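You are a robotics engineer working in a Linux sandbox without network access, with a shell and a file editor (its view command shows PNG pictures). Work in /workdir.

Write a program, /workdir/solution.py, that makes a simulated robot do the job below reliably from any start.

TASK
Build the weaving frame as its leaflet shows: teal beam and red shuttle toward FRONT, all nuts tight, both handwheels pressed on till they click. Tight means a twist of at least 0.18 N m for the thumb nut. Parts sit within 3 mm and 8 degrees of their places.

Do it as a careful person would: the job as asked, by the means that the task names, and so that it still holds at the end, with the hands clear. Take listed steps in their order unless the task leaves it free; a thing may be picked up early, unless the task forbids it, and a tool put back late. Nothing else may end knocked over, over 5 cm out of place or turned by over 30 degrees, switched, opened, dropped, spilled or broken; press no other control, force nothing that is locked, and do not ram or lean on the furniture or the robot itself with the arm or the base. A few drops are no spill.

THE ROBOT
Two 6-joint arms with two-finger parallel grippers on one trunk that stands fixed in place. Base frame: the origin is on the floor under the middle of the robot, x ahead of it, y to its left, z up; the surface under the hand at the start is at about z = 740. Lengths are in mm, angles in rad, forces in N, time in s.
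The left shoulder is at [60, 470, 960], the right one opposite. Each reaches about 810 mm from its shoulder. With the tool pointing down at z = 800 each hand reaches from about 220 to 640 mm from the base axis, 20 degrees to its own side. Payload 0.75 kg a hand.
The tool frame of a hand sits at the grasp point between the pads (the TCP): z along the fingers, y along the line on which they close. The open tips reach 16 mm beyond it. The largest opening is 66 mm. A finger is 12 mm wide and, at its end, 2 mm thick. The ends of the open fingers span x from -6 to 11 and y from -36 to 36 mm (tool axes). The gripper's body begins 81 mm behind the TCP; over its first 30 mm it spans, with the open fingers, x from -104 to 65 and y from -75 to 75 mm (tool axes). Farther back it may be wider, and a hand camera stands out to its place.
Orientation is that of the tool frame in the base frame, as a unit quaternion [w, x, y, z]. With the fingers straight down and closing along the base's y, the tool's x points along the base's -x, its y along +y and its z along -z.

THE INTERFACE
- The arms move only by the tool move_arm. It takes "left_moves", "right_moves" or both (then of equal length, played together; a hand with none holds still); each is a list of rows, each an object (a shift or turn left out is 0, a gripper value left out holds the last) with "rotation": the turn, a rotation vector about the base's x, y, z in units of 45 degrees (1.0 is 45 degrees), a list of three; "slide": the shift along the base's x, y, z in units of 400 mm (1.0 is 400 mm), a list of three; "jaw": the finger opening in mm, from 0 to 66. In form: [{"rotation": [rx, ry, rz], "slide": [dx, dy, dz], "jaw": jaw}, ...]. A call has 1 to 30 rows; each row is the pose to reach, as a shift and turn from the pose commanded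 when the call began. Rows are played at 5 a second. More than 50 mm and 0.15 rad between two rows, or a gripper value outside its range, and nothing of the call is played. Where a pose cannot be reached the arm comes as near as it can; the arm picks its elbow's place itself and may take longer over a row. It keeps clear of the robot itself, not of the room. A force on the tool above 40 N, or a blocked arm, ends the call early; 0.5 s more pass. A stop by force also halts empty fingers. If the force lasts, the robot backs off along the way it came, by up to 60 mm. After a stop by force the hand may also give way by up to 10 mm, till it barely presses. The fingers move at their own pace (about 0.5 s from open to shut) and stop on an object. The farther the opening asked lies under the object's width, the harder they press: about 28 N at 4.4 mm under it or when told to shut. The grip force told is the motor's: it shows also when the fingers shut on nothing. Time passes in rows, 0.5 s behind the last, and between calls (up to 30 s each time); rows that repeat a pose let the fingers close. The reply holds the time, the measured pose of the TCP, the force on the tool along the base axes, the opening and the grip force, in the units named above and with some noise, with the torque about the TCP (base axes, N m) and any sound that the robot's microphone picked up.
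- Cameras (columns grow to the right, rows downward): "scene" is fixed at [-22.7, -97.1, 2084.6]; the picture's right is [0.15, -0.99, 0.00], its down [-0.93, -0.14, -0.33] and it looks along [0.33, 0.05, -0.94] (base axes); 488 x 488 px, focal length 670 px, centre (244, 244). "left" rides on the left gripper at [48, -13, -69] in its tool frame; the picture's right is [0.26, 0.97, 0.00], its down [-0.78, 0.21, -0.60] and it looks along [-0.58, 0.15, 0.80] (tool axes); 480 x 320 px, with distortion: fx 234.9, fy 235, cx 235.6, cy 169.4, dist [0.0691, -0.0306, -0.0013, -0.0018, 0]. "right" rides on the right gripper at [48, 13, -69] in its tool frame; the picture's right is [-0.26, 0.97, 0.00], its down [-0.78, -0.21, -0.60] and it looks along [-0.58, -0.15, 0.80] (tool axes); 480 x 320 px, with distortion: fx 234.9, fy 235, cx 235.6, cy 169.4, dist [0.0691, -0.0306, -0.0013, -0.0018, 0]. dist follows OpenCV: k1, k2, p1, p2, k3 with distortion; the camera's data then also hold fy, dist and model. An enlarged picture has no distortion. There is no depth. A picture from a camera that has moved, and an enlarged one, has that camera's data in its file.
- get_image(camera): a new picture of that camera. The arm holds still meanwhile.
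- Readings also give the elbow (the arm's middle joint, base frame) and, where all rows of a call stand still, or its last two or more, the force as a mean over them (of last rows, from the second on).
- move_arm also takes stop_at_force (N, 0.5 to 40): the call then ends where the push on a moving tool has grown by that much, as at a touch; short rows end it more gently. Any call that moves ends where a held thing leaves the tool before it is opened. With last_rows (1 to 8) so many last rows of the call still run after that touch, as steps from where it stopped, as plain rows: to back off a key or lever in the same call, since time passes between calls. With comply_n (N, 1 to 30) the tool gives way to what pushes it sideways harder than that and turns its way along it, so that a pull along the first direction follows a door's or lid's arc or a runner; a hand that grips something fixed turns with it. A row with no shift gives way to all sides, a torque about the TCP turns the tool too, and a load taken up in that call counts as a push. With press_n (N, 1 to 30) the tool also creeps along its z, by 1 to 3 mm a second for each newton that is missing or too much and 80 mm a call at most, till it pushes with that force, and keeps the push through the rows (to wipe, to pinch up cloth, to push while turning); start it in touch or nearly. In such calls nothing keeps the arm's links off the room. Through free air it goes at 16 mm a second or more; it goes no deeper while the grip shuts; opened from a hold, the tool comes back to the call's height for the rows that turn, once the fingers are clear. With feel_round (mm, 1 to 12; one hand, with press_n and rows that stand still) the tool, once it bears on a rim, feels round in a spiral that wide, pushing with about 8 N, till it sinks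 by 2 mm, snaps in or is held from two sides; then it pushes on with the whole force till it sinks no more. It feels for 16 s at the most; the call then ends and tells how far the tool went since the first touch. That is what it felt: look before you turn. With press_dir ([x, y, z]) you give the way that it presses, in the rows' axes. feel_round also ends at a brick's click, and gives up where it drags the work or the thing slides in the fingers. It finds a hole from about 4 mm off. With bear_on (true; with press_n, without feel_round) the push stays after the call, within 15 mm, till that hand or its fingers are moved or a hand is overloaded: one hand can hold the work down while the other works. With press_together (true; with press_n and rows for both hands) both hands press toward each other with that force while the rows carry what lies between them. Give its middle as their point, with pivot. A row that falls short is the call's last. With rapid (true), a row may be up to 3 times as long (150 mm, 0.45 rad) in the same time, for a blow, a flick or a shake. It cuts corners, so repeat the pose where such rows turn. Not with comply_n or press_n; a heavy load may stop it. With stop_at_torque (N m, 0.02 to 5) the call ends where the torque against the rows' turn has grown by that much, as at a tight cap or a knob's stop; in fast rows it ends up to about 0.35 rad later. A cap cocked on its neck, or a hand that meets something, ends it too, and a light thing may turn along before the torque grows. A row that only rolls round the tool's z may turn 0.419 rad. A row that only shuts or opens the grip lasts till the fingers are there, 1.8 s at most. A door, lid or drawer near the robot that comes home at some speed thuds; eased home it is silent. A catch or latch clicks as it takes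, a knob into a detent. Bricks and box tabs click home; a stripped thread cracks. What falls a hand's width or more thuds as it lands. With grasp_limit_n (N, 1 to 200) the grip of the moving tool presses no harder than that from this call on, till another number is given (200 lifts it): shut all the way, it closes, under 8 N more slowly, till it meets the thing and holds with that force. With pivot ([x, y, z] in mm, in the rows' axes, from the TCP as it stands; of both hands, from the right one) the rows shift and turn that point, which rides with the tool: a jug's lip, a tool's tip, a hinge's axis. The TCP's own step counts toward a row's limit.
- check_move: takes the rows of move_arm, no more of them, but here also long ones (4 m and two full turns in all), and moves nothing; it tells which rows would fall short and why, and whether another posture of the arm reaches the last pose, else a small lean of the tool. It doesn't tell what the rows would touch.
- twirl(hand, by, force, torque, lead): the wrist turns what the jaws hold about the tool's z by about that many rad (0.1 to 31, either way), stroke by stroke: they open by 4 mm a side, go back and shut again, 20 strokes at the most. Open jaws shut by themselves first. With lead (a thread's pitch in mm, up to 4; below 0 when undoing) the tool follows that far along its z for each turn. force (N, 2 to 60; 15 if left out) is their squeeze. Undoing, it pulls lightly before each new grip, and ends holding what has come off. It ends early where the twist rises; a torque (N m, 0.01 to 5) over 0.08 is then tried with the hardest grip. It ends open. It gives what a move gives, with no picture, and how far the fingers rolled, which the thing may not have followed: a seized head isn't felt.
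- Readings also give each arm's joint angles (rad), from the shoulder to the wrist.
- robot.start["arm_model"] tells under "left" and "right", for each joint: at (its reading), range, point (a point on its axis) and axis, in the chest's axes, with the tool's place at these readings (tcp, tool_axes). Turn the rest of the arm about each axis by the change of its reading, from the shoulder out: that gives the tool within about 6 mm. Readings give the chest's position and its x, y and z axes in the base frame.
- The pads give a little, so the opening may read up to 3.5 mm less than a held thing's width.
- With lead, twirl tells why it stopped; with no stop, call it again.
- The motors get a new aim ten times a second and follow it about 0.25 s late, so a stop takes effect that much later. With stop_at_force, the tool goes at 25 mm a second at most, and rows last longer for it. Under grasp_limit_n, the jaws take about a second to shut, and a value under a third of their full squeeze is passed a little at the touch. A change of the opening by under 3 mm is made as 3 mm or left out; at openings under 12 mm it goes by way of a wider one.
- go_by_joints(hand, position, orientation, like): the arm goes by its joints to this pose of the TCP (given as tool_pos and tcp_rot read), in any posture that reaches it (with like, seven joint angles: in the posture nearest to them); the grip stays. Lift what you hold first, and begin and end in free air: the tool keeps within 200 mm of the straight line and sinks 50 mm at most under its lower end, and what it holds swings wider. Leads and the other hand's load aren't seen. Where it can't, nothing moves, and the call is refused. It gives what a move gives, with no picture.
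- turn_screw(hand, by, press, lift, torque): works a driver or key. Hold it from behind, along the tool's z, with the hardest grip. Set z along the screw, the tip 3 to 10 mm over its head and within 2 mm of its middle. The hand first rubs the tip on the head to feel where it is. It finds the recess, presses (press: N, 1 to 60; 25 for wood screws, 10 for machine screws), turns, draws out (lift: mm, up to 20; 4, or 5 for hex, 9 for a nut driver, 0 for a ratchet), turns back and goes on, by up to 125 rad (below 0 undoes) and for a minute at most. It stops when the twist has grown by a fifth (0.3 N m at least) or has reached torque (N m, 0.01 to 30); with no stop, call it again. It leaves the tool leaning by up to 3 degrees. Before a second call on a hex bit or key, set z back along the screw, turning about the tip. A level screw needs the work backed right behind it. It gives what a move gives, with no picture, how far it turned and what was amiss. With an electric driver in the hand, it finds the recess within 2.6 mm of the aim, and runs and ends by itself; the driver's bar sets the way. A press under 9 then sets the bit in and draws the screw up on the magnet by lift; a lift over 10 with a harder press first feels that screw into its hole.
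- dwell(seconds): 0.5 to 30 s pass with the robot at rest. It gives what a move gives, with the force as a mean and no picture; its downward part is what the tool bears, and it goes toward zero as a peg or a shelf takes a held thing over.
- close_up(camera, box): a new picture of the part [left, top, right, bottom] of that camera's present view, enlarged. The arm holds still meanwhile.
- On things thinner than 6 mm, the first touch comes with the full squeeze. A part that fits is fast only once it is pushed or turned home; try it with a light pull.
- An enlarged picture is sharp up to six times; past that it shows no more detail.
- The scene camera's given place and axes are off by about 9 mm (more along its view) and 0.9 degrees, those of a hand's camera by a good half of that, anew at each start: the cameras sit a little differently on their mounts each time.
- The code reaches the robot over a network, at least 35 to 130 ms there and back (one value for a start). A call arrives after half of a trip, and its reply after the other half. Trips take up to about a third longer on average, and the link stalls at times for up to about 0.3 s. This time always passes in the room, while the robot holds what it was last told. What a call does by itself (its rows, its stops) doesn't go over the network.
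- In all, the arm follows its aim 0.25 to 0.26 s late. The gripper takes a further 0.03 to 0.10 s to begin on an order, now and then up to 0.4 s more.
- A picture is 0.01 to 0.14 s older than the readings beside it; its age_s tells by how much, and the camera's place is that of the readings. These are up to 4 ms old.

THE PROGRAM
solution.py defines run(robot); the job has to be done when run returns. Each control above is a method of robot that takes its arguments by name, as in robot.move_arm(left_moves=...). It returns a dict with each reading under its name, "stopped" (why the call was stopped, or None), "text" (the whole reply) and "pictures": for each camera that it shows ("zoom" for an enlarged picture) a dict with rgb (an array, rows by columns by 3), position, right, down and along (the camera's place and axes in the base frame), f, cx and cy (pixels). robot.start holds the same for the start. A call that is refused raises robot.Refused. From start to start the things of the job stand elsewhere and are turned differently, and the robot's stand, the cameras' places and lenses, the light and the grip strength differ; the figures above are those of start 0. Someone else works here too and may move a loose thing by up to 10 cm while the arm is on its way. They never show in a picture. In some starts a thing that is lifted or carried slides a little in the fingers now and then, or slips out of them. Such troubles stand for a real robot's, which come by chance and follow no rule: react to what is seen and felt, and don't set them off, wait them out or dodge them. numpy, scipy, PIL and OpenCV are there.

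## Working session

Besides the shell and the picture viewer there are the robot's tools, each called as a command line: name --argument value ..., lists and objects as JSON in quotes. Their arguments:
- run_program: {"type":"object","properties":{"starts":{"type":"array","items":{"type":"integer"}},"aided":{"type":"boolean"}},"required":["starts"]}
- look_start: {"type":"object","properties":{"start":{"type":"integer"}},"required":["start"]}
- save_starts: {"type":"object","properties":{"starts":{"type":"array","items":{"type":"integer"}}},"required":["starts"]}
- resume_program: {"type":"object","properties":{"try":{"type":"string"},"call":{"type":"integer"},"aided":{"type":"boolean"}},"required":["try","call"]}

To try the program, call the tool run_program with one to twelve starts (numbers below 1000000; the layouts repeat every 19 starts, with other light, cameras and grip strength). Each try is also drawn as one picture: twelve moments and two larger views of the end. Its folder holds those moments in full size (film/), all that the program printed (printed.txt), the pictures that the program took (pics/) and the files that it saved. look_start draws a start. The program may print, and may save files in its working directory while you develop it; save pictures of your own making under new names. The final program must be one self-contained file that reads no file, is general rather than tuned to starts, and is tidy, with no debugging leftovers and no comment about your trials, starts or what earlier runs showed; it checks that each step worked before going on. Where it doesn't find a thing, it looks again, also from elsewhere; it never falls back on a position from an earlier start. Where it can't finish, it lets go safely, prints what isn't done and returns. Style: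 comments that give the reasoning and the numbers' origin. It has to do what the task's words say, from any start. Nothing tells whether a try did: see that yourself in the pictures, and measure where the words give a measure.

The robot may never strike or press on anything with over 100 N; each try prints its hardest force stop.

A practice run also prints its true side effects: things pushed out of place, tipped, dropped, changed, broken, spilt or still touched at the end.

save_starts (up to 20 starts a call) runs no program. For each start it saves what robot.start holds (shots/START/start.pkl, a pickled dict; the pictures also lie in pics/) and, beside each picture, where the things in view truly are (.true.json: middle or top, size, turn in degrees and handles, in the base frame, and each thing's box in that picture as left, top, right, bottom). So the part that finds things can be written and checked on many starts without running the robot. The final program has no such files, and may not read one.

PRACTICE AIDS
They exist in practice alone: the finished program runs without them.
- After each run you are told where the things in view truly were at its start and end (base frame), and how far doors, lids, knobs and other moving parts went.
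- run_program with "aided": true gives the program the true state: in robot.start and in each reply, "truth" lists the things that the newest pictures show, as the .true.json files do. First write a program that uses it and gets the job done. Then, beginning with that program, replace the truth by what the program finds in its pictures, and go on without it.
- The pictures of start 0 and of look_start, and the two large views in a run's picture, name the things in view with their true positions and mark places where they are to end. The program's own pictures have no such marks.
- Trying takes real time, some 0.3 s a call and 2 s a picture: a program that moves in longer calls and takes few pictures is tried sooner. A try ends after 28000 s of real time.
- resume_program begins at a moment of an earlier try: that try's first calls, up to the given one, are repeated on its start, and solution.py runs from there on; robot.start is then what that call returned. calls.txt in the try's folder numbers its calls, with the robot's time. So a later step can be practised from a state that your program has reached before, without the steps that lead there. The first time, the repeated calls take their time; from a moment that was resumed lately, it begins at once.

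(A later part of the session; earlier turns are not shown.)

```bash
cd /workdir; wc -l src/*.py; cat src/k_handling.py
```

```text
    82 src/a_geometry.py
    96 src/b_solids.py
   100 src/b_things.py
   122 src/c_kinematics.py
   317 src/d_edges.py
   233 src/e_locate.py
    96 src/f_room.py
   233 src/g_search.py
   351 src/h_arm.py
   276 src/i_bench.py
   282 src/j_grasps.py
   541 src/k_handling.py
   235 src/l_fastening.py
   310 src/m_dragging.py
   274 src/n_job.py
  3548 total

# ======================================================================================
# Taking parts, setting them down and putting them in.
# ======================================================================================

FRAME_SEEN = 0.6  # from afar; a frame that is off along its long edges reaches 0.5
BEARING = 7.0  # N upward; in free air the reading stays within 4 N
# The heights over its seat at which a part can catch on the frame: on the studs' tips, on
# the sides' tops with its shoulders, and on the rims of its slots.
CATCHES = {"side": (66,), "teal beam": (27, 20), "cream beam": (27, 20), "cap": (21, 6),
           "nut": (9,), "heddle": (34, 27), "shuttle": (20, 12), "shed stick": (20, 12)}
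# A part that stays lower than this, even when rubbed about, is past its catches: it binds, or a
# finger bears on something. Let go, it drops. Lifted, a side would take the frame up with it.
DROPS = {"side": 54, "teal beam": 8, "cream beam": 8}
# A slat's middle hangs so far below its ends, and has 1 mm of play between the sides. If it is
# off by more, a shoulder goes down the slot and stays on its floor.
SLATS, BEAMS = {"heddle": 6, "shuttle": 8, "shed stick": 8}, ("teal beam", "cream beam")
SLAT_DOWN = 1.4  # with only one end down, the hand may be as little as 2 mm too high
LONG = (*SLATS, *BEAMS)
# Degrees by which a load may have swung about the tool's axes. A nut's tilt hardly shows, and its
# weight has no lever to swing it. A slat lies flat between the pads.
SWINGS = {"nut": (0.5, 0.7, 1.0), **dict.fromkeys(SLATS, (0.02, 3.0, 0.6))}


def perches(name, place):
    """Its seat, and the poses at which a long part stays if it does not get there: on top of both
    sides, which stand 140 mm apart, or with one end on a side, with one shoulder in a slot, or
    slid so far that one end is down on the board."""
    rim = CATCHES[name][-1]
    rests = [(0, rim / 2, rim / 140)]  # shift along it, rise, tilt
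    if name in SLATS:
        slope = (SIDE_HEIGHT - rim) / 100
        rests += [(2.5, SLATS[name] / 2, SLATS[name] / 140), (21, SLATS[name] - 39 * slope, slope)]
    return place @ np.array([pose(), shift(z=rim)] + [shift(y=tip * off, z=rise) @ spin(EX, tip * tilt)
                                                      for off, rise, tilt in rests for tip in (1, -1)])


def doubt_at_rest(part, mm=2.0):
    """The longer a lying part is, the less it can be tilted from how it was last seen."""
    half, axes = (part.shape.high - part.shape.low) / 2, part.T[:3, :3]
    tilts = mm * np.minimum(1.5 * DEG, 0.6 / np.hypot(np.roll(half, 1), np.roll(half, 2)))
    spread = doubt_of(mm, mm / 2, 0, mm)
    spread[3:, 3:] += axes * tilts ** 2 @ axes.T
    return spread


def slipped(T, like):
    """Of the poses in the hand that a part can slide and swing to from pose like, the nearest to T."""
    pinch = pose(PINCH)
    step = gap(pinch, T @ inverse(like) @ pinch) * (1, 0, 1, 0, 1, 0)
    return nudge(pinch, step) @ inverse(pinch) @ like


def doubt_in_hand(arm, slip=1.0, askew=1.0):
    """A held part may slide between the fingers and swing about their closing line; else they
    keep it in their middle and square to their faces. The two factors scale these two doubts."""
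    axes, lever = arm.tool[:3, :3], arm.load.world[:3, 3] - carry(arm.tool, PINCH)
    slopes = np.block([[axes, np.cross(axes.T, lever).T], [np.zeros((3, 3)), axes]])
    spread = np.r_[1.5, 0.5, 1.5, np.array(SWINGS.get(arm.load.name, (1.5, 3.0, 1.0))) * DEG]
    return slopes @ np.diag(spread * (slip, askew, slip, askew, slip, askew)) ** 2 @ slopes.T


def twin_like(name, T, like):
    """Of the poses that are the same as T for that part, the one nearest to another."""
    twins = GRASPS[name].twins if name in GRASPS else [pose()]
    if len(twins) > 2:  # round
        axis = unit(turn_of(twins[1]))
        return T @ spin(axis, turn_of(inverse(T) @ like) @ axis)
    return min(T @ twins, key=lambda twin: size_of(gap(twin, like))[1])


class Handling(Bench):
    def __init__(self, robot):
        super().__init__(robot)
        self.seats = [Seat(step, *seat) for step, seats in enumerate(STEPS) for seat in seats]
        self.rng = np.random.default_rng(0)
        self.grudges = collections.Counter()  # added costs of the grasps that have failed
        self.suspicions = collections.Counter()  # how often each part or seat has been in doubt
        self.looked_into = []  # places on the mat that have seemed odd
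        self.balks = []  # the arm, the seat and the frame's pose wherever a part did not go in
        self.bad_handles = []  # places on the frame where it could not be taken

    @property
    def frame(self):
        return [self.base] + [seat.part for seat in self.seats if seat.part is not None]

    @property
    def loose(self):
        return [part for part in self.parts[1:] if part.seat is None]

    @property
    def aboard(self):
        """The loose parts that lie on the base, and go where it goes."""
        return [part for part in self.loose if part.holder is None and part.T is not None
                and (np.abs(carry(inverse(self.base.T), part.middle)[:2]) < (115, 86)).all()]

    def put_frame(self, T):
        motion = T @ inverse(self.base.T)
        for part in self.frame + self.aboard:
            part.T = motion @ part.T

    def haunts(self, name):
        """A part that is lost may have stayed at a seat to which it was brought."""
        places = [self.base.T @ shift(y=-6 * (name == "wheel")) @ seat.last_held
                  for seat in self.seats if seat.name == name and seat.tried and seat.part is None]
        if places and name in LONG:
            places = list(perches(name, places[0]))
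        return super().haunts(name) + places

    def at_seat(self, part, seat):
        """Whether a part sits in a seat; a nut may be anywhere on its stud, a wheel on its stub."""
        off = (inverse(self.base.T @ seat.T) @ part.world)[:3, 3]
        play = {"nut": EZ * np.clip(off[2], 0, 9), "wheel": EY * np.clip(off[1], -13, 0)}
        place = self.base.T @ pose(play.get(part.name, 0 * EZ)) @ seat.T
        return apart(part.shape, part.world, twin_like(part.name, place, part.world)) < 4

    def perch_of(self, part):
        """If a loose slat lies about where it was brought: the nearest pose in which it can stay."""
        if part.name not in SLATS or part.T is None or part.holder or part.seat:
            return None
        poses = [twin_like(part.name, T, part.T) for seat in self.seats
                 if seat.name == part.name and seat.tried
                 for T in perches(part.name, self.base.T @ seat.T)]
        return min((T for T in poses if apart(part.shape, T, part.T) < 15), default=None,
                   key=lambda T: apart(part.shape, T, part.T))

    def put_in(self, part, seat):
        part.seat, seat.part, seat.done = seat, part, part.name != "nut"
        if seat.done:
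            part.T = twin_like(part.name, self.base.T @ seat.T, part.T)

    def unseat(self, part):
        if part.seat is not None:
            part.seat.part, part.seat.done, part.seat = None, False, None

    def measure(self, group, views, spread, tries=12, enough=ENOUGH):
        """Fits a group of things in the views; if they show poorly, then also from poses
        round about. Returns whether they showed."""
        start = [thing.world for thing in group]
        best = (-np.inf, 0, start)
        for k in range(tries + 1):
            wide = spread * (4 if k else 1)
            off = self.rng.multivariate_normal(np.zeros(6), wide) * min(k, 0.5 + k / 8)
            motion = nudge(start[0], off) @ inverse(start[0])
            poses, _, merit = fit(group, views, self.things, wide, (6.0, 3.0, 1.5),
                                  [motion @ T for T in start], start=start[0])
            if len(group) == 1:
                poses[0] = twin_like(group[0].name, poses[0], start[0])
            # An unlikely pose has to agree with the pictures clearly better than a likely one.
            off = gap(start[0], poses[0])
            score = merit - 0.04 * (k > 0) - min(0.008 * off @ np.linalg.solve(spread, off), 0.12)
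            best = max(best, (score, merit, poses), key=lambda entry: entry[0])
            if best[1] > SURE - 0.02 * k:
                break
        log('  measure', group[0].name, len(group), 'tries', k, best[1], gap(start[0], best[2][0]) * [1, 1, 1, 1e3, 1e3, 1e3])  #DEV
        if best[1] > enough:
            for thing, T in zip(group, best[2]):
                thing.T = T if thing.holder is None else inverse(thing.holder.tool) @ T
        return best[1] > enough

    def measure_load(self, arm, views, doubt=1.0, enough=ENOUGH):
        """Measures how a part lies in the hand. Returns whether it showed."""
        part, before = arm.load, arm.load.T
        part.T = slipped(part.T, inverse(GRASPS[part.name].poses[part.grasp]))
        spread = doubt_in_hand(arm, doubt, max(doubt, 1))
        if not self.measure([part], views, spread, int(12 * doubt ** 2), enough):
            part.T = before
            return False
        part.grasp, twin = GRASPS[part.name].nearest(inverse(part.T), part.grasp)
        part.T = part.T @ twin
        return True

    def check_load(self, arm, view, enough=ENOUGH):
        """The hand's own camera sees a slat edge-on, and tells its swing three times worse than the
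        way that it lay in the rack; so there, only a clear change counts."""
        if arm.load.name in SLATS:
            if not self.measure_load(arm, [view], 0.1, 0.55):
                self.measure_load(arm, [view], enough=0.7)
        elif not self.measure_load(arm, [view], enough=enough):
            raise Trouble(f"the {arm.load.name} does not show in the hand", arm.load)

    def measure_frame(self, view):
        """From close by, many of the frame's edges are wood on wood and do not show."""
        return self.measure(self.frame, [view], doubt_of(0.7, 0.15, 0.04, 0.3), 0, enough=0.4)

    def find_frame(self, *arms):
        """Steps back for a view of the whole frame, and searches for it if it has moved."""
        last, views = self.base.T, []
        riders = [(part, inverse(last) @ part.T) for part in self.frame[1:]]
        rest = [thing for thing in self.things if thing not in self.frame + self.aboard]
        for distance, heading in ((240, None), (300, 45), (300, -45), (380, 0)):
            for arm in arms or self.nearest_arms(self.base.middle):
                view = self.view_of(arm, self.base.middle, distance, heading)
                if view is not None:
                    views.append(view)
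                    break
            else:
                continue
            best = try_at(self.base, last, views, rest, 1, riders)
            if best[0] < FRAME_SEEN:
                places = [shift(x, y) @ last for x, y in itertools.product((-26, 0, 26), repeat=2)]
                places += [T for T in likely_places("base", views, rest, self.heights(self.parts), 2)
                           if T[:3, 0] @ last[:3, 0] > 0]
                for rough in (1.8, 1):
                    tries = sorted((try_at(self.base, T, views, rest, rough, riders) for T in places),
                                   key=lambda pair: -pair[0])
                    best, places = tries[0], [T for _, T in tries[:3]]
            log('  frame', best[0], gap(last, best[1]) * [1, 1, 1, 1e3, 1e3, 1e3])  #DEV
            if best[0] > (FRAME_SEEN if len(views) < 3 else ENOUGH):
                self.put_frame(flat(*best[1][:2, 3], 0, yaw_of(best[1])))
                self.measure_frame(view)
                return
        raise Trouble("the frame is not to be found", self.base)

    def check_mat(self, view):
        """Someone else may have put a part where the mat is taken to be bare."""
        taken = cv2.dilate(np.uint8(covered(view, view.stage(self.things))), np.ones((15, 15))) > 0
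        red, _, blue = cv2.split(cv2.GaussianBlur(view.rgb, (0, 0), 1.2))
        # In deep shade the mat is no longer blue, but it does not turn warm.
        odd = covered(view, [(Thing("mat's top", MAT_TOP), pose())]) & ~taken & (red > 1.05 * blue + 8)
        spots = on_level(view, np.argwhere(cv2.erode(np.uint8(odd), np.ones((7, 7))))[:, ::-1], 0.0)
        for place in self.looked_into:
            spots = spots[np.linalg.norm(spots - place, axis=1) > 30]
        area = (view.depth(spots) ** 2).sum() / view.f ** 2
        log('  odd', area)  #DEV
        if area > 200:  # mm², two fifths of a nut
            self.looked_into.append(spots[np.linalg.norm(spots - np.median(spots, 0), axis=1).argmin()])
            raise Trouble("something unknown lies on the mat", place=self.looked_into[-1])

    def reach_for(self, arm, thing, grasp):
        """Brings the open fingers down round a thing that was just measured. The shoulder
        sticks and then slips, now and then too far; then the hand comes in anew."""
        goal = thing.T @ grasp
        for within in (2.5, 3.0, 4.0):
            arm.line(backed_off(goal, 25), backed_off(goal, 9), pace=14)
            for off in (5, 1.3, 0.3, 0.3):
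                if off > 1 or size_of(gap(arm.tool @ pose(PINCH), goal @ pose(PINCH)))[0] > 1.3:
                    arm.steer(backed_off(goal, off), PINCH)
            miss = carry(inverse(goal) @ arm.tool, PINCH) - PINCH
            log('  reached', miss)  #DEV
            if np.linalg.norm(miss) < within:
                return
        raise Trouble(f"the fingers did not get round the {thing.name}", thing)

    def take(self, move):
        arm, part = move.arm, move.part
        part.T = planned = part.T @ move.twin
        opening = max(squeeze((part.T @ move.grasp)[None], width, self.heights([part]))[1][0]
                      for width in (move.width, move.width + 30 * abs(move.skew)))
        self.travel(arm, arm.model.joints(backed_off(part.T @ move.grasp, HOVER)), opening)
        view = arm.look()
        # On the frame a slat shows poorly, but the fingers tell whether it is there.
        perched = self.perch_of(part) is not None and self.measure_frame(view)
        if perched:
            part.T = self.perch_of(part)
        elif not self.measure([part], [view], doubt_at_rest(part)):
            raise Trouble(f"the {part.name} is not where it was", part)
        self.check_mat(view)
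        if apart(part.shape, planned, part.T) > 6:
            raise Trouble(f"the {part.name} lies otherwise than planned for")
        self.reach_for(arm, part, move.grasp)
        lying = inverse(arm.tool) @ part.T
        arm.grip(0)
        log('  gripped', arm.opening, move.width)  #DEV
< truncated lines 282-308 >
...s = goal @ grasps.twins, self.heights()
        tools = goals @ inverse(part.T)
        for judged in (tools, goals @ grasps.poses[part.grasp]):
            cost, openings = squeeze(judged, grasps.widths[part.grasp], heights)
            cost += np.maximum(strain(arm, judged), strain(arm, pose(back) @ judged))
            cost += 0.1 * np.abs(arm.model.joints(tools) - arm.q).max(1)
            cost[~(bearable(arm, tools, heights) & bearable(arm, pose(back) @ tools, heights))] = np.inf
            if part.name == "nut":  # the first stroke has to be long enough to start the thread
                cost -= 0.3 * arm.side * arm.model.joints(tools)[:, 5]
            if np.isfinite(cost.min()):
                return goals[cost.argmin()], openings[cost.argmin()]
        raise Trouble(f"as it lies in the hand, the {part.name} cannot be set down as planned")

    def lower(self, arm, goal, point, end, stride=2.5):
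        """Steers the load down till a point of it is at that height over its goal, or till it
        bears on something. Returns the height at which it stays."""
        at, target = carry(arm.load.T, point), carry(goal, point)
        off = carry(arm.tool, at) - target
        owed = 0.0  # how far the arm has fallen behind; friction alone accounts for up to 8 mm
        for _ in range(60):
            if off[2] < end + 0.5 or arm.force[2] > BEARING or owed > (11 if arm.force[2] > 3 else 20):
                break
            step = min(stride / max(np.linalg.norm(off[:2]), 1), off[2] - end + 0.7)
            arm.steer(shift(z=off[2] - step) @ goal @ inverse(arm.load.T), at)
            before, off = off, carry(arm.tool, at) - target
            owed = max(owed + 0.8 * step - (before - off)[2], 0)
        log('  lowered', off[2], 'of', end, 'owed', owed, gap(arm.load.world, goal) * [1, 1, 1, 1e3, 1e3, 1e3], arm.force)  #DEV
        return off[2]

    def park(self, move):
        arm, part = move.arm, move.part
        goal, opening = self.best_twin(arm, move.goal)
        self.travel(arm, arm.model.joints(shift(z=30) @ goal @ inverse(part.T)))
        view = arm.look()
        self.measure_load(arm, [view])
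        self.check_mat(view)
        goal = twin_like(part.name, goal, part.world)
        arm.line(shift(z=4) @ goal @ inverse(part.T), pace=12)
        self.lower(arm, goal, part.shape.middle, 0.5)
        self.let_go(arm, opening)
        part.T = goal if part.name in LONG else lay(part.name, part.T, self.heights([part]))
        if not self.measure([part], [arm.look()], doubt_at_rest(part, 2.5)):
            raise Trouble(f"the {part.name} is not where it was set down", part)

    def watch(self, arm, goal):
        """A hand's camera sees a slat that it holds only edge-on, so the other one comes to
        look at it from the side, where nothing hides its goal. Returns whether it could."""
        other, tool = arm.other, goal @ inverse(arm.load.T)
        q, poses, _ = self.side_views(other, arm.load, shift(z=12) @ goal,
                                      [(Thing("body", BODY), tool), arm.riders(tool)[0]])
        free = (other.off_other_arm(q) > 130) & (other.off_other(poses, other.outline()) > 60)
        log('  watch', free.sum())  #DEV
        if free.any():
            self.travel(other, q[free][0], WIDEST, alone=False)
        return free.any()

    def measure_both(self, arm, watched):
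        """Measures the frame and the load over it. Returns whether the frame showed."""
        part, views = arm.load, [arm.other.look()] if watched else []
        views.append(arm.look())
        shows = [self.measure_frame(view) for view in views]
        if watched and all(shows):
            # The cameras differ by half a millimetre; the frame brings them to agree.
            seen = fit(self.frame, views[:1], self.things, doubt_of(0.7, 0.3, 0.04, 0.3), (3.0, 1.5))
            views[0].T = self.base.T @ inverse(seen[0][0]) @ views[0].T
        if part.name not in SLATS:
            if not self.measure_load(arm, views, enough=0.38):
                raise Trouble(f"the {part.name} does not show in the hand", part)
        elif watched:
            # Against the frame, the fit of a slat strays to other long edges. So it counts only
            # from the side, only for how the slat has slipped, and only if it is a good one.
            still = fit([part], views[:1], self.things, doubt_of(0.2, 0.2, 0.05, 0.1), (2.5, 1.5))[2]
            before = part.T
            self.measure([part], views[:1], doubt_in_hand(arm, 1, 0.4), enough=max(still + 0.02, 0.6))
            part.T = slipped(part.T, before)
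        return any(shows)

    def hover(self, arm, goal, height):
        """Takes the load straight up to a height over its goal, and only then squares it."""
        part = arm.load
        tool = shift(z=height) @ goal @ inverse(part.T)
        bottom, floor = (carry(T, part.shape.corners)[:, 2].min() for T in (part.world, goal))
        low = bottom - floor
        if low < height:
            arm.line(shift(z=height + 5 - low) @ arm.tool, pace=10)
        arm.line(shift(z=5) @ tool, tool, pace=12)
        if size_of(gap(arm.tool, tool))[0] > 8 and arm.home_in(shift(z=3) @ tool, 4) > 8:
            raise Trouble(f"the {arm.name} arm does not get the {part.name} over its place")

    def guided(self, part, goal):
        """Past a catch the frame itself guides a part, and knows better than the cameras. The
        goal, moved to where the part is in the ways that are settled."""
        off, axes = gap(goal, part.world), self.base.T[:3, :3]
        passed = [catch > off[2] + 2.5 for catch in CATCHES[part.name]]
        settled = (passed[-1] or passed[0] and part.name == "cap",
                   passed[0] and part.name not in SLATS, False)
        aside = axes @ (np.clip(off[:3] @ axes, -4, 4) * settled)
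        return nudge(goal, np.r_[aside, 0, 0, np.clip(off[5], -0.05, 0.05) * passed[-1]])

    def slide_in(self, arm, goal, gauged=True):
        """A slat that stands on a shoulder has swung in the fingers till its other end is down.
        Slides it to and fro, farther each time, till it drops or its low shoulder strikes a side;
        there it swings back about that end. gauged: whether the hand's height over the goal tells
        when it is down. Returns whether it is."""
        part, along, stops = arm.load, self.base.T[:3, 1], []
        start, lever = carry(arm.tool, PINCH), carry(inverse(part.T), PINCH)[2] / STUD_Y

        def state():
            return (carry(arm.tool, PINCH) - start) @ along, part.world[2, 3] - goal[2, 3]

        place, height = state()
        down = SLAT_DOWN if gauged else -np.inf
        for mark in (6, -8, 9, -10):  # 20 mm off its seat, an end would leave its slot
            if height < down:
                break
            drop = max(height - 1, 1.5 if gauged else 2.5)
            if arm.slide(PINCH, (mark - place) * along, drop):
                place, height = state()
                stops.append((np.sign(mark), place))
                arm.slide(PINCH, -np.sign(mark) * max(height, 0.5) * lever * along, drop)
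            # Held fast both ways, it is between the sides, and only a finger bears on something.
            if any(way != other and abs(a - b) < 3
                   for (way, a), (other, b) in itertools.combinations(stops, 2)):
                return True
            self.lower(arm, shift(z=-state()[1] - 4 * (not gauged)) @ part.world, np.zeros(3), 0, 2.0)
            before, (place, height) = height, state()
            if before - height > 3.5:  # both ends have come down
                down += 1.5
        return height < down

    def sink(self, arm, goal, depth):
        """Lowers the load to a height over its goal, feeling for the way where it catches.
        Returns whether it got there. The hand's height tells, however the load has swung."""
        part = arm.load
        for _ in range(4):
            height = self.lower(arm, self.guided(part, goal), np.zeros(3), depth, 2.0)
            if part.name in SLATS and depth == 0 and height < SLATS[part.name] + 2:
                return self.slide_in(arm, goal)
            if height < max(depth + 1.5, 2.5):
                return True
            # A nut sinks too little to be felt, and what is jammed only needs a small shake.
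            if part.name == "nut" or not arm.feel_in(part.T[:3, 3], -EZ, 1 / max(part.shape.radius, 45),
                                                     1 if height < DROPS.get(part.name, 0) - 2 else 3):
                break
        return False

    def insert(self, move):
        """Lowers the load into its seat, with a look after each place where it can catch.
        Returns the opening with which to let go, and the arm that has the better view."""
        arm, part, seat = move.arm, move.part, move.seat
        catches, floor = CATCHES[part.name], LET_GO["nut"] * (part.name == "nut")
        goal, opening = self.best_twin(arm, self.base.T @ seat.last_held)
        place = shift(z=-LET_GO.get(part.name, 0)) @ inverse(self.base.T) @ goal
        over = shift(z=catches[0] + 20) @ place @ inverse(part.T)
        self.travel(arm, arm.model.joints(self.base.T @ over))
        watched, stalled, failures = False, False, 0
        for peck in range(24):
            if not watched and (failures == 3 or peck == 0 and part.name in SLATS):
                watched = self.watch(arm, self.base.T @ place)
            # The hand and its load may hide nearly all of the frame.
            shows = self.measure_both(arm, watched)
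            if not shows and peck == 0:
                self.find_frame(arm)
                self.travel(arm, arm.model.joints(self.base.T @ over))
                watched = watched and self.watch(arm, self.base.T @ place)
                shows = self.measure_both(arm, watched)
            if not shows and watched:
                raise Trouble("the frame is not where it was", self.base)
            goal = twin_like(part.name, self.base.T @ place, part.world)
            goal = nudge(goal, _LOG.get('inject', np.zeros(6)))  #DEV
            height = part.world[2, 3] - goal[2, 3]
            tilted = apart(part.shape, part.world, shift(z=height) @ self.guided(part, goal)) > 3
            if part.name in LONG:  # with both ends in their slots, it cannot go astray
                tilted &= height + STUD_Y * abs(part.world[2, 1]) > catches[-1] - 2
            log('  peck', peck, 'height', height, tilted, gap(part.world, goal) * [1, 1, 1, 1e3, 1e3, 1e3])  #DEV
            if part.name == "nut" and height < floor + 1.5 and not tilted:
                return opening, arm
            if part.name in SLATS and apart(part.shape, part.world, goal) < 2.5:
                return opening, arm.other if watched else arm
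            if peck == 0 or tilted or stalled:
                failures += peck > 0
                if failures > 8:
                    break
                # What the cameras cannot tell is found by trying to the side, spread evenly.
                aside = 0.6 * np.sqrt(failures) * np.exp(2.4j * failures)
                goal = shift(aside.real, aside.imag) @ goal
                tool = shift(z=floor) @ goal @ inverse(part.T)
                if not bearable(arm, tool[None], self.heights())[0]:
                    raise Trouble(f"the {part.name} has turned too far in the fingers", part)
                height = catches[0] + 7
                self.hover(arm, goal, height)
            depth = max([catch - 4.5 for catch in catches if catch < height + 2.5], default=0)
            free = 4 + SLATS.get(part.name, 0)  # down to here, nothing is in its way
            if depth == 0 and height > free + 6:
                arm.line(shift(z=free) @ self.guided(part, goal) @ inverse(part.T), pace=8)
            # A long part that keeps catching with one end is put in by feel alone.
            if depth < floor + 3 or failures > 1 and part.name in LONG:
                depth = floor
            stalled = not self.sink(arm, goal, depth)
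            # A cap that stays 6 mm high is taken to stand on its tongue, the first three times. A
            # slat may have swung unseen; let go, it settles, and can be taken anew.
            tired = failures > (0 if part.name in SLATS else 2)
            drops = part.world[2, 3] - goal[2, 3] < DROPS.get(part.name, 8 * tired)
            if depth == 0 and not stalled or stalled and drops and part.name != "nut":
                return opening, arm.other if watched else arm
        raise Trouble(f"the {part.name} does not go in", part)

    def sits(self, part, seat, views):
        """Whether these views show a part in a seat."""
        part.T = goal = twin_like(part.name, self.base.T @ seat.T, part.T)
        if part.name in LONG:
            # Its long edges agree in part even when it is perched; so those poses compete.
            poses, spread = perches(part.name, goal), doubt_of(1.2, 0.8, 0.3, 0.8)
            merits = np.array([[fit([part], [view], self.things, spread, (3.0, 1.5), [T])[2]
                                for T in poses] for view in views])
            seated, *others = merits.sum(0)
            part.T = poses[merits.sum(0).argmax()]
            log('  SEATED?', part.name, merits.round(2).tolist())  #DEV
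            least, lead = (0.3, -0.05) if seat.felt else (0.42, 0.16 - 0.04 * len(views))
            return merits[:, 0].max() > least and seated > max(others) + lead
        shows = self.measure([part], views, doubt_at_rest(part, 1.2) + doubt_of(0, 1.3, 0, 0))
        log('  SEATED?', part.name, shows, apart(part.shape, part.T, goal), gap(goal, part.T) * [1, 1, 1, 1e3, 1e3, 1e3])  #DEV
        if not (shows and apart(part.shape, part.T, goal) < 4):
            return False
        part.T = goal
        return True

    def confirm(self, arm, part, seat):
        """Looks whether a part that was let go sits in its seat: from where an arm is, if one
        is given, and from elsewhere if need be."""
        long, views = part.name in LONG, []
        for k, heading in enumerate((None,) * (arm is not None) + (60, -60, 0)):
            if k == 1 + long:  # the frame itself may have been moved
                self.find_frame()
            if heading is None:
                view = arm.look()
            elif long:
                view = self.look_across(part, views)
            else:
                view = self.look_at(part.middle, 150, heading)
            if view is not None:
                self.measure_frame(view)
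                views = views + [view] if long else [view]
                if self.sits(part, seat, views):
                    if part.seat is None:
                        self.put_in(part, seat)
                    return
        self.unseat(part)
        self.suspicions[seat] += 1
        stays = part.name in SLATS and self.suspicions[seat] % 3  # it is felt for where it was left
        raise Trouble(f"the {part.name} does not sit in its place", None if stays else part)
```

```bash
cd /workdir; cat src/l_fastening.py
```

```text
# ======================================================================================
# Tightening the nuts and pressing the wheels on.
# ======================================================================================

STROKE = 2.7  # the last joint rolls so far to either side
PITCH = 1.0  # a nut was seen to sink 0.86 mm in a stroke of 5.4 rad
# N m beyond the joints' friction: a third over the 0.18 asked for. The fingers slip over the
# nut's flats at about 0.45, which bounds the twist.
TIGHT = 0.24
# Where a hand can hold the frame down against a push on the rear wheel, in the base's frame,
# and at what cost; from the far side's top there is less leverage against tipping.
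HOLD_DOWN = [((30, 15, BOARD), 0.0), ((30, 35, BOARD), 0.1), ((15.5, STUD_Y, SIDE_TOP), 0.5)]
LEANING = np.array([spin(EZ, azimuth * DEG) @ spin(EY, lean * DEG) @ spin(EZ, roll * DEG) @ DOWN
                    for lean in (0, 15, 30, 45, 55) for roll in range(0, 360, 30)
                    for azimuth in range(0, 360, 20 if lean else 360)])
HOLD = 24.0  # N; with the push that it takes up, it stays well under the robot's stop at 40
TIPS = PINCH + 3 * EZ
SHUT_HAND = np.r_[BODY_SKIN, finger_points(0)]


def touches(arm, spots, way, within, heights, alone=True):
    """The cheapest pose with the shut fingertips 8 mm short of one of these (point, cost)
    spots, pointing within so many degrees of the way to press. Returns cost and pose."""
    turns = LEANING[LEANING[:, :3, 2] @ way > np.cos(within * DEG)] @ pose(-TIPS)
    tools = np.concatenate([pose(point - 8 * way) @ turns for point, _ in spots])
    cost = strain(arm, tools) + np.repeat([price for _, price in spots], len(turns))
    able = np.isfinite(cost)
    for points, margin in ((SHUT_HAND, 3.5), (BODY_SKIN, 12.0)):
        able[able] = heights.clear(tools[able], points, margin)
    if not alone:
        # The other hand has yet to come 25 mm nearer.
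        room = np.min([arm.off_other(backed_off(tools[able], off), SHUT_HAND) for off in (0, HOVER)]
                      + [arm.off_other_arm(arm.model.joints(tools[able])) - 75], 0)
        cost[able] += np.where(room > 35, np.clip(1 - room / 80, 0, 1), np.inf)
    cost[~able] = np.inf
    return cost.min(), tools[cost.argmin()]


def softness(offset):
    """How far the waist's spring lets a hand give way, in mm for each N of a push along the
    base's y. offset: from the shoulder to the hand in the base's axes, as x + iy."""
    return np.abs(offset.real) * np.abs(offset) / STIFFNESS[0] / 1000


def clicked(arm):
    """Whether the last thing heard was a wheel going home, not one coming off."""
    return arm.heard[-1:] in (["snap"], ["click"])


class Fastening(Handling):
    def __init__(self, robot):
        super().__init__(robot)
        # The robot takes an arm for blocked once its aim leads by some 90 mm, and most wheels
        # go home at 18 N. That limits how soft an arm may be toward a wheel's seat.
        self.softest = 4.3

    def stroke(self, arm):
        """Turns the nut that is between the fingers. Returns whether the twist ended it."""
        at = inverse(NUT_TWIRL)[:3, 3]
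        aims, start = [], arm.q
        for angle in np.linspace(0, STROKE - arm.rolled, int((STROKE - arm.rolled) / 0.14) + 2)[1:]:
            # The nut is 3 mm off the last joint's axis; the wrist leans to make up for that.
            q = start - arm.side * angle * np.eye(6)[5]
            tools = arm.model.tool(np.r_[[start, q], q + 1e-5 * np.eye(6)[3:5]])
            spots = (tools @ pose(at))[:, :2, 3]
            q[3:5] += np.linalg.solve((spots[2:] - spots[1]).T / 1e-5, spots[0] - spots[1])
            aims.append(arm.aim + q - start)
        return "torque" in (arm.play(aims, stop_at_torque=TIGHT)["stopped"] or "")

    def start_nut(self, arm, seat):
        """The first stroke, with the nut still in the hand."""
        nut = arm.load
        if arm.tool[2, 2] < -np.cos(4 * DEG):
            self.stroke(arm)
        self.release(arm, 40)
        self.put_in(nut, seat)

    def tighten(self, seat):
        """Runs a nut down its stud, stroke by stroke, and tightens it."""
        nut = seat.part
        tools = nut.T @ GRASPS["nut"].twins @ NUT_TWIRL
        arm = min(self.arms, key=lambda arm: np.linalg.norm(arm.tool[:3, 3] - tools[0, :3, 3])
                  + 1e3 * (arm.reaches(tools).max() < 0))
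        if np.linalg.norm(arm.tool[:3, 3] - tools[0, :3, 3]) > 12:
            tool = tools[strain(arm, tools).argmin()]
            self.travel(arm, arm.model.joints(backed_off(tool, HOVER)), 40)
            self.measure_frame(arm.look())
            self.reach_for(arm, nut, inverse(nut.T) @ tool)
        stops = 0
        for _ in range(16):
            arm.roll(-STROKE - arm.rolled)
            height = self.nut_height(arm, seat)
            goal = twin_like("nut", nut.T, arm.tool @ inverse(NUT_TWIRL)) @ NUT_TWIRL
            if size_of(gap(arm.tool, goal))[1] > 2.5:
                arm.line(shift(z=1.5) @ goal, pace=8)
            for _ in range(5):
                miss = carry(goal, PINCH) - carry(arm.tool, PINCH)
                if np.linalg.norm(miss * (1, 1, 0.5)) < 1:
                    break
                arm.steer(goal, PINCH, rise=miss[2] > 2)
            arm.grip(0)
            if abs(arm.opening - 25) > 3:
                raise Trouble(f"the fingers shut to {arm.opening} mm on the nut", nut)
            stops = stops + 1 if self.stroke(arm) else 0
            log('  stroke', height, arm.rolled, stops, arm.torque[2], arm.force, arm.opening)  #DEV
            arm.grip(40)
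            nut.T = shift(z=-np.clip(height, 0, PITCH * STROKE / np.pi)) @ nut.T
            # Gleaming brass may look too near; then it is enough that it will not turn again.
            if stops > 1 and arm.rolled < 1 - STROKE or stops and self.nut_height(arm, seat) < 1.5:
                nut.T, seat.done = self.base.T @ seat.T, True
                return self.let_go(arm, 40)
        raise Trouble("a nut does not come tight", nut)

    def nut_height(self, arm, seat):
        """Measures how far a nut stands above its seat."""
        view, nut = arm.look(), seat.part
        self.measure_frame(view)
        shows = self.measure([nut], [view], doubt_of(1, 1.5, 0.3, 0.3), 4)
        off = (inverse(self.base.T @ seat.T) @ nut.T)[:3, 3]
        if not shows or np.linalg.norm(off[:2]) > 5:
            raise Trouble("a nut is not on its stud", nut)
        nut.T = pose(nut.T[:3, 3])
        return off[2]

    def hold_spots(self, seat):
        return [(carry(self.base.T, np.array(point) * (np.sign(seat.T[0, 3]), 1, 1)), cost)
                for point, cost in HOLD_DOWN]

    def softness(self, arm, seat):
        return softness(complex(*(seat.T[:3, 3] - carry(inverse(self.base.T), arm.shoulder))[:2]))

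    def hindrance(self, arm, seat):
        """What a seat costs an arm beyond its own reach: its failures with the frame standing as
        it does, and for a wheel its softness, the room before the stub and the other hand's help."""
        failures = sum(balk[:2] == (arm, seat) and apart(self.base.shape, balk[2], self.base.T) < 15
                       for balk in self.balks)
        cost = 0.7 * failures if failures < 3 else np.inf
        if seat.name != "wheel":
            return cost
        if self.softness(arm, seat) > self.softest:
            return np.inf
        cost += 0.5 * max(self.softness(arm, seat) - 3, 0)
        heights = self.heights([part for part in self.loose
                                if part.name == "wheel" and self.at_seat(part, seat)])
        before = self.base.T @ shift(y=-APPROACH) @ seat.T
        if not heights.clear(before[None], SKINS["wheel"], 3.5)[0]:
            return np.inf
        return cost + touches(arm.other, self.hold_spots(seat), -EZ, 35, heights)[0]

    def hold_down(self, arm, seat):
        """The frame slides at 9 N and a wheel takes up to 25, so one hand bears down on it."""
        cost, tool = touches(arm, self.hold_spots(seat), -EZ, 35, self.heights(), alone=False)
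        if not np.isfinite(cost):
            raise Trouble(f"the {arm.name} hand has no room to hold the frame")
        arm.grip(0)
        self.travel(arm, arm.model.joints(backed_off(tool, HOVER)), alone=False)
        arm.line(tool, shift(z=-8) @ tool, pace=10)
        arm.jog(arm.q + slack(arm.q)[0] + arm.leads(TIPS, -HOLD * EZ) - arm.aim, 6)
        log('  holding', arm.force, gap(tool, arm.tool) * [1, 1, 1, 1e3, 1e3, 1e3])  #DEV

    def shove(self, arm, goal):
        """Pushes the wheel toward the frame, harder each time, till it clicks. It is rocked, so
        that it does not jam, and the hand that holds the frame takes up half of the push.
        Returns whether the robot let it finish."""
        wheel, other, way = arm.load, arm.other, self.base.T[:3, 1]
        time, holding, last = np.arange(1, 17)[:, None] / 16, other.aim, 0.0
        rocking = np.sin(np.pi * time) * (np.sin(4 * np.pi * time) * self.base.T[:3, 0]
                                          + np.cos(4 * np.pi * time) * EZ)
        for force in (12, 18, 23, 27, 30, 1):
            short = gap(wheel.world, goal)[:3] @ way
            if force > 1 and (clicked(arm) or short < -6):  # beyond its seat, the frame is sliding
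                continue
            anchor = pose(wheel.world[:3, 3] + way * max(short, 0), goal[:3, :3])
            poses = np.array([nudge(anchor, np.r_[0, 0, 0, 0.035 * (force > 1) * rock])
                              for rock in rocking])
            path = arm.model.joints(inverse(arm.bias) @ poses @ inverse(wheel.T))
            forces = (last + (force - last) * np.minimum(2.5 * time, 1)) * way
            last = force
            stopped = arm.play(arm.aims(path, np.zeros(6))[0] + arm.leads(wheel.T[:3, 3], forces),
                               others=holding + other.leads(TIPS, -0.45 * forces))["stopped"]
            log('  shoved', force, arm.heard, arm.force, other.force, gap(goal, wheel.world) * [1, 1, 1, 1e3, 1e3, 1e3])  #DEV
            if stopped:
                arm.ease()
                other.ease()
                return False
        return True

    def push_on(self, move):
        """Pushes the wheel that is in the hand on its stub."""
        arm, wheel, seat = move.arm, move.part, move.seat
        goal, opening = self.best_twin(arm, self.base.T @ seat.T, -APPROACH * self.base.T[:3, 1])

        def short_by(distance):
            return twin_like("wheel", self.base.T @ shift(y=-distance) @ seat.T, goal)

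        def off():
            return (inverse(self.base.T @ seat.T) @ wheel.world)[:3, 3]

        if not self.at_seat(wheel, seat):
            self.travel(arm, arm.model.joints(short_by(APPROACH) @ inverse(wheel.T)))
        self.hold_down(arm.other, seat)
        for _ in range(4):
            arm.home_in(pose(self.base.T[:3, 1] * (-22 - off()[1])) @ arm.tool, 4)
            view, arm.heard = arm.look(), []
            self.check_load(arm, [view])
            self.measure_frame(view)
            arm.home_in(short_by(16.5) @ inverse(wheel.T), 2, 2)
            for _ in range(9):
                if off()[1] > -10.5:
                    break
                # It is led on only while in line; the shoulder cannot do better than 1.5 mm.
                across, along, up = off()
                onward, level = 2.5 * (np.hypot(across, up / 2) < 1), up * (abs(up) < 1.5)
                arm.steer(shift(z=level) @ short_by(-along - onward) @ inverse(wheel.T),
                          wheel.T[:3, 3], rise=True)
            log('  touched', off(), arm.force)  #DEV
            arm.feel_in(wheel.T[:3, 3], self.base.T[:3, 1])
            if off()[1] > -9 and not self.shove(arm, short_by(0)):
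                self.softest = max(0.85 * self.softness(arm, seat), 2.6)
                break
            log('  pushed', arm.heard, off(), arm.force)  #DEV
            if clicked(arm) or off()[1] > 6:
                break
        if not clicked(arm):
            arm.home_in(pose(self.base.T[:3, 1] * -30) @ arm.tool, 4)
            raise Trouble("the wheel does not click on its stub")
        self.let_go(arm, opening + 6)
        if clicked(arm):
            self.put_in(wheel, seat)
        arm.other.ease()
        arm.other.home_in(shift(z=HOVER + 15) @ arm.other.tool, 6)
        if not seat.done:
            raise Trouble("the wheel came off again", wheel)
        self.confirm(arm, wheel, seat)
```

```bash
cd /workdir; sed -n 276,312p src/k_handling.py; ls -lat | head -20; ls -ld runs/* 2>/dev/null | tail -3; cat mk.sh final.sh dev/res.sh
```

```text
    def release(self, arm, opening):
        part = arm.load
        if part is not None:
            part.T, part.holder, arm.load = part.world, None, None
        arm.grip(max(opening, arm.opening + 4.5))

    def let_go(self, arm, opening):
        self.release(arm, opening)
        arm.line(backed_off(arm.tool, 12), backed_off(arm.tool, HOVER), pace=12)

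    def best_twin(self, arm, goal, back=np.zeros(3)):
        """The twin of a goal that suits the load as it lies in the hand, and the opening with
        which to let go there. The load comes from so far back."""
        part, grasps = arm.load, GRASPS[arm.load.name]
        goals, heights = goal @ grasps.twins, self.heights()
        tools = goals @ inverse(part.T)
        for judged in (tools, goals @ grasps.poses[part.grasp]):
            cost, openings = squeeze(judged, grasps.widths[part.grasp], heights)
            cost += np.maximum(strain(arm, judged), strain(arm, pose(back) @ judged))
            cost += 0.1 * np.abs(arm.model.joints(tools) - arm.q).max(1)
            cost[~(bearable(arm, tools, heights) & bearable(arm, pose(back) @ tools, heights))] = np.inf
            if part.name == "nut":  # the first stroke has to be long enough to start the thread
                cost -= 0.3 * arm.side * arm.model.joints(tools)[:, 5]
            if np.isfinite(cost.min()):
                return goals[cost.argmin()], openings[cost.argmin()]
        raise Trouble(f"as it lies in the hand, the {part.name} cannot be set down as planned")

    def lower(self, arm, goal, point, end, stride=2.5):
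        """Steers the load down till a point of it is at that height over its goal, or till it
        bears on something. Returns the height at which it stays."""
        at, target = carry(arm.load.T, point), carry(goal, point)
        off = carry(arm.tool, at) - target
        owed = 0.0  # how far the arm has fallen behind; friction alone accounts for up to 8 mm
        for _ in range(60):
            if off[2] < end + 0.5 or arm.force[2] > BEARING or owed > (11 if arm.force[2] > 3 else 20):
                break
total 232
drwxr-xr-x   9 agent agent   4096 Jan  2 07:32 dev
drwxr-xr-x 149 agent agent   4096 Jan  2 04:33 runs
drwxr-xr-x   2 agent agent   4096 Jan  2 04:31 __pycache__
-rw-r--r--   1 agent agent 185897 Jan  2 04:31 solution.py
-rwxr-xr-x   1 agent agent    115 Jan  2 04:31 final.sh
drwxr-xr-x   9 agent agent   4096 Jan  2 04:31 .
drwxr-xr-x  41 agent agent   4096 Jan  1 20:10 shots
drwxr-xr-x   2 agent agent   4096 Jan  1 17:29 src
drwxr-xr-x   2 agent agent   4096 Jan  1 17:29 pics
drwxr-xr-x  22 root  root    4096 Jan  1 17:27 ..
drwxr-xr-x   3 agent agent   4096 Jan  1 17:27 start0
-rwxr-xr-x   1 agent agent    127 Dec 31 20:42 mk.sh
-rw-r--r--   1 agent agent    738 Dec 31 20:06 mont.py
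drwxr-xr-x 6 agent agent 4096 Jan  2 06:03 runs/064_start109
drwxr-xr-x 6 agent agent 4096 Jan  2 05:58 runs/064_start110
drwxr-xr-x 6 agent agent 4096 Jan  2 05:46 runs/064_start111
#!/bin/bash
# development build: sources + log helper + an experiment
cd /workdir; cat src/*.py dev/devlog.py $@ > solution.py
#!/bin/bash
cd /workdir; cat src/*.py | grep -v '#DEV' > ${1:-solution.py}; python -m py_compile ${1:-solution.py}
#!/bin/bash
# res.sh run call : build a resume of that checkpoint
d=$(ls -d /workdir/runs/$1* | head -1)
cat > /tmp/res.py <<E
def run(robot):
    b=restore(Job,_Counted(robot),'$d/state/$2.pkl')
    $3
    ok=b.build(); log('END',ok,[s.name for s in b.seats if not s.done]); print('END',ok,[s.name for s in b.seats if not s.done])
    b.stand_down()
E
/workdir/mk.sh /tmp/res.py; echo $(basename $d) $2
```

save_starts --starts '[0]'

```text
shots/0: start.pkl, pics/000_scene.true.json, pics/000_right.true.json, pics/000_left.true.json
```

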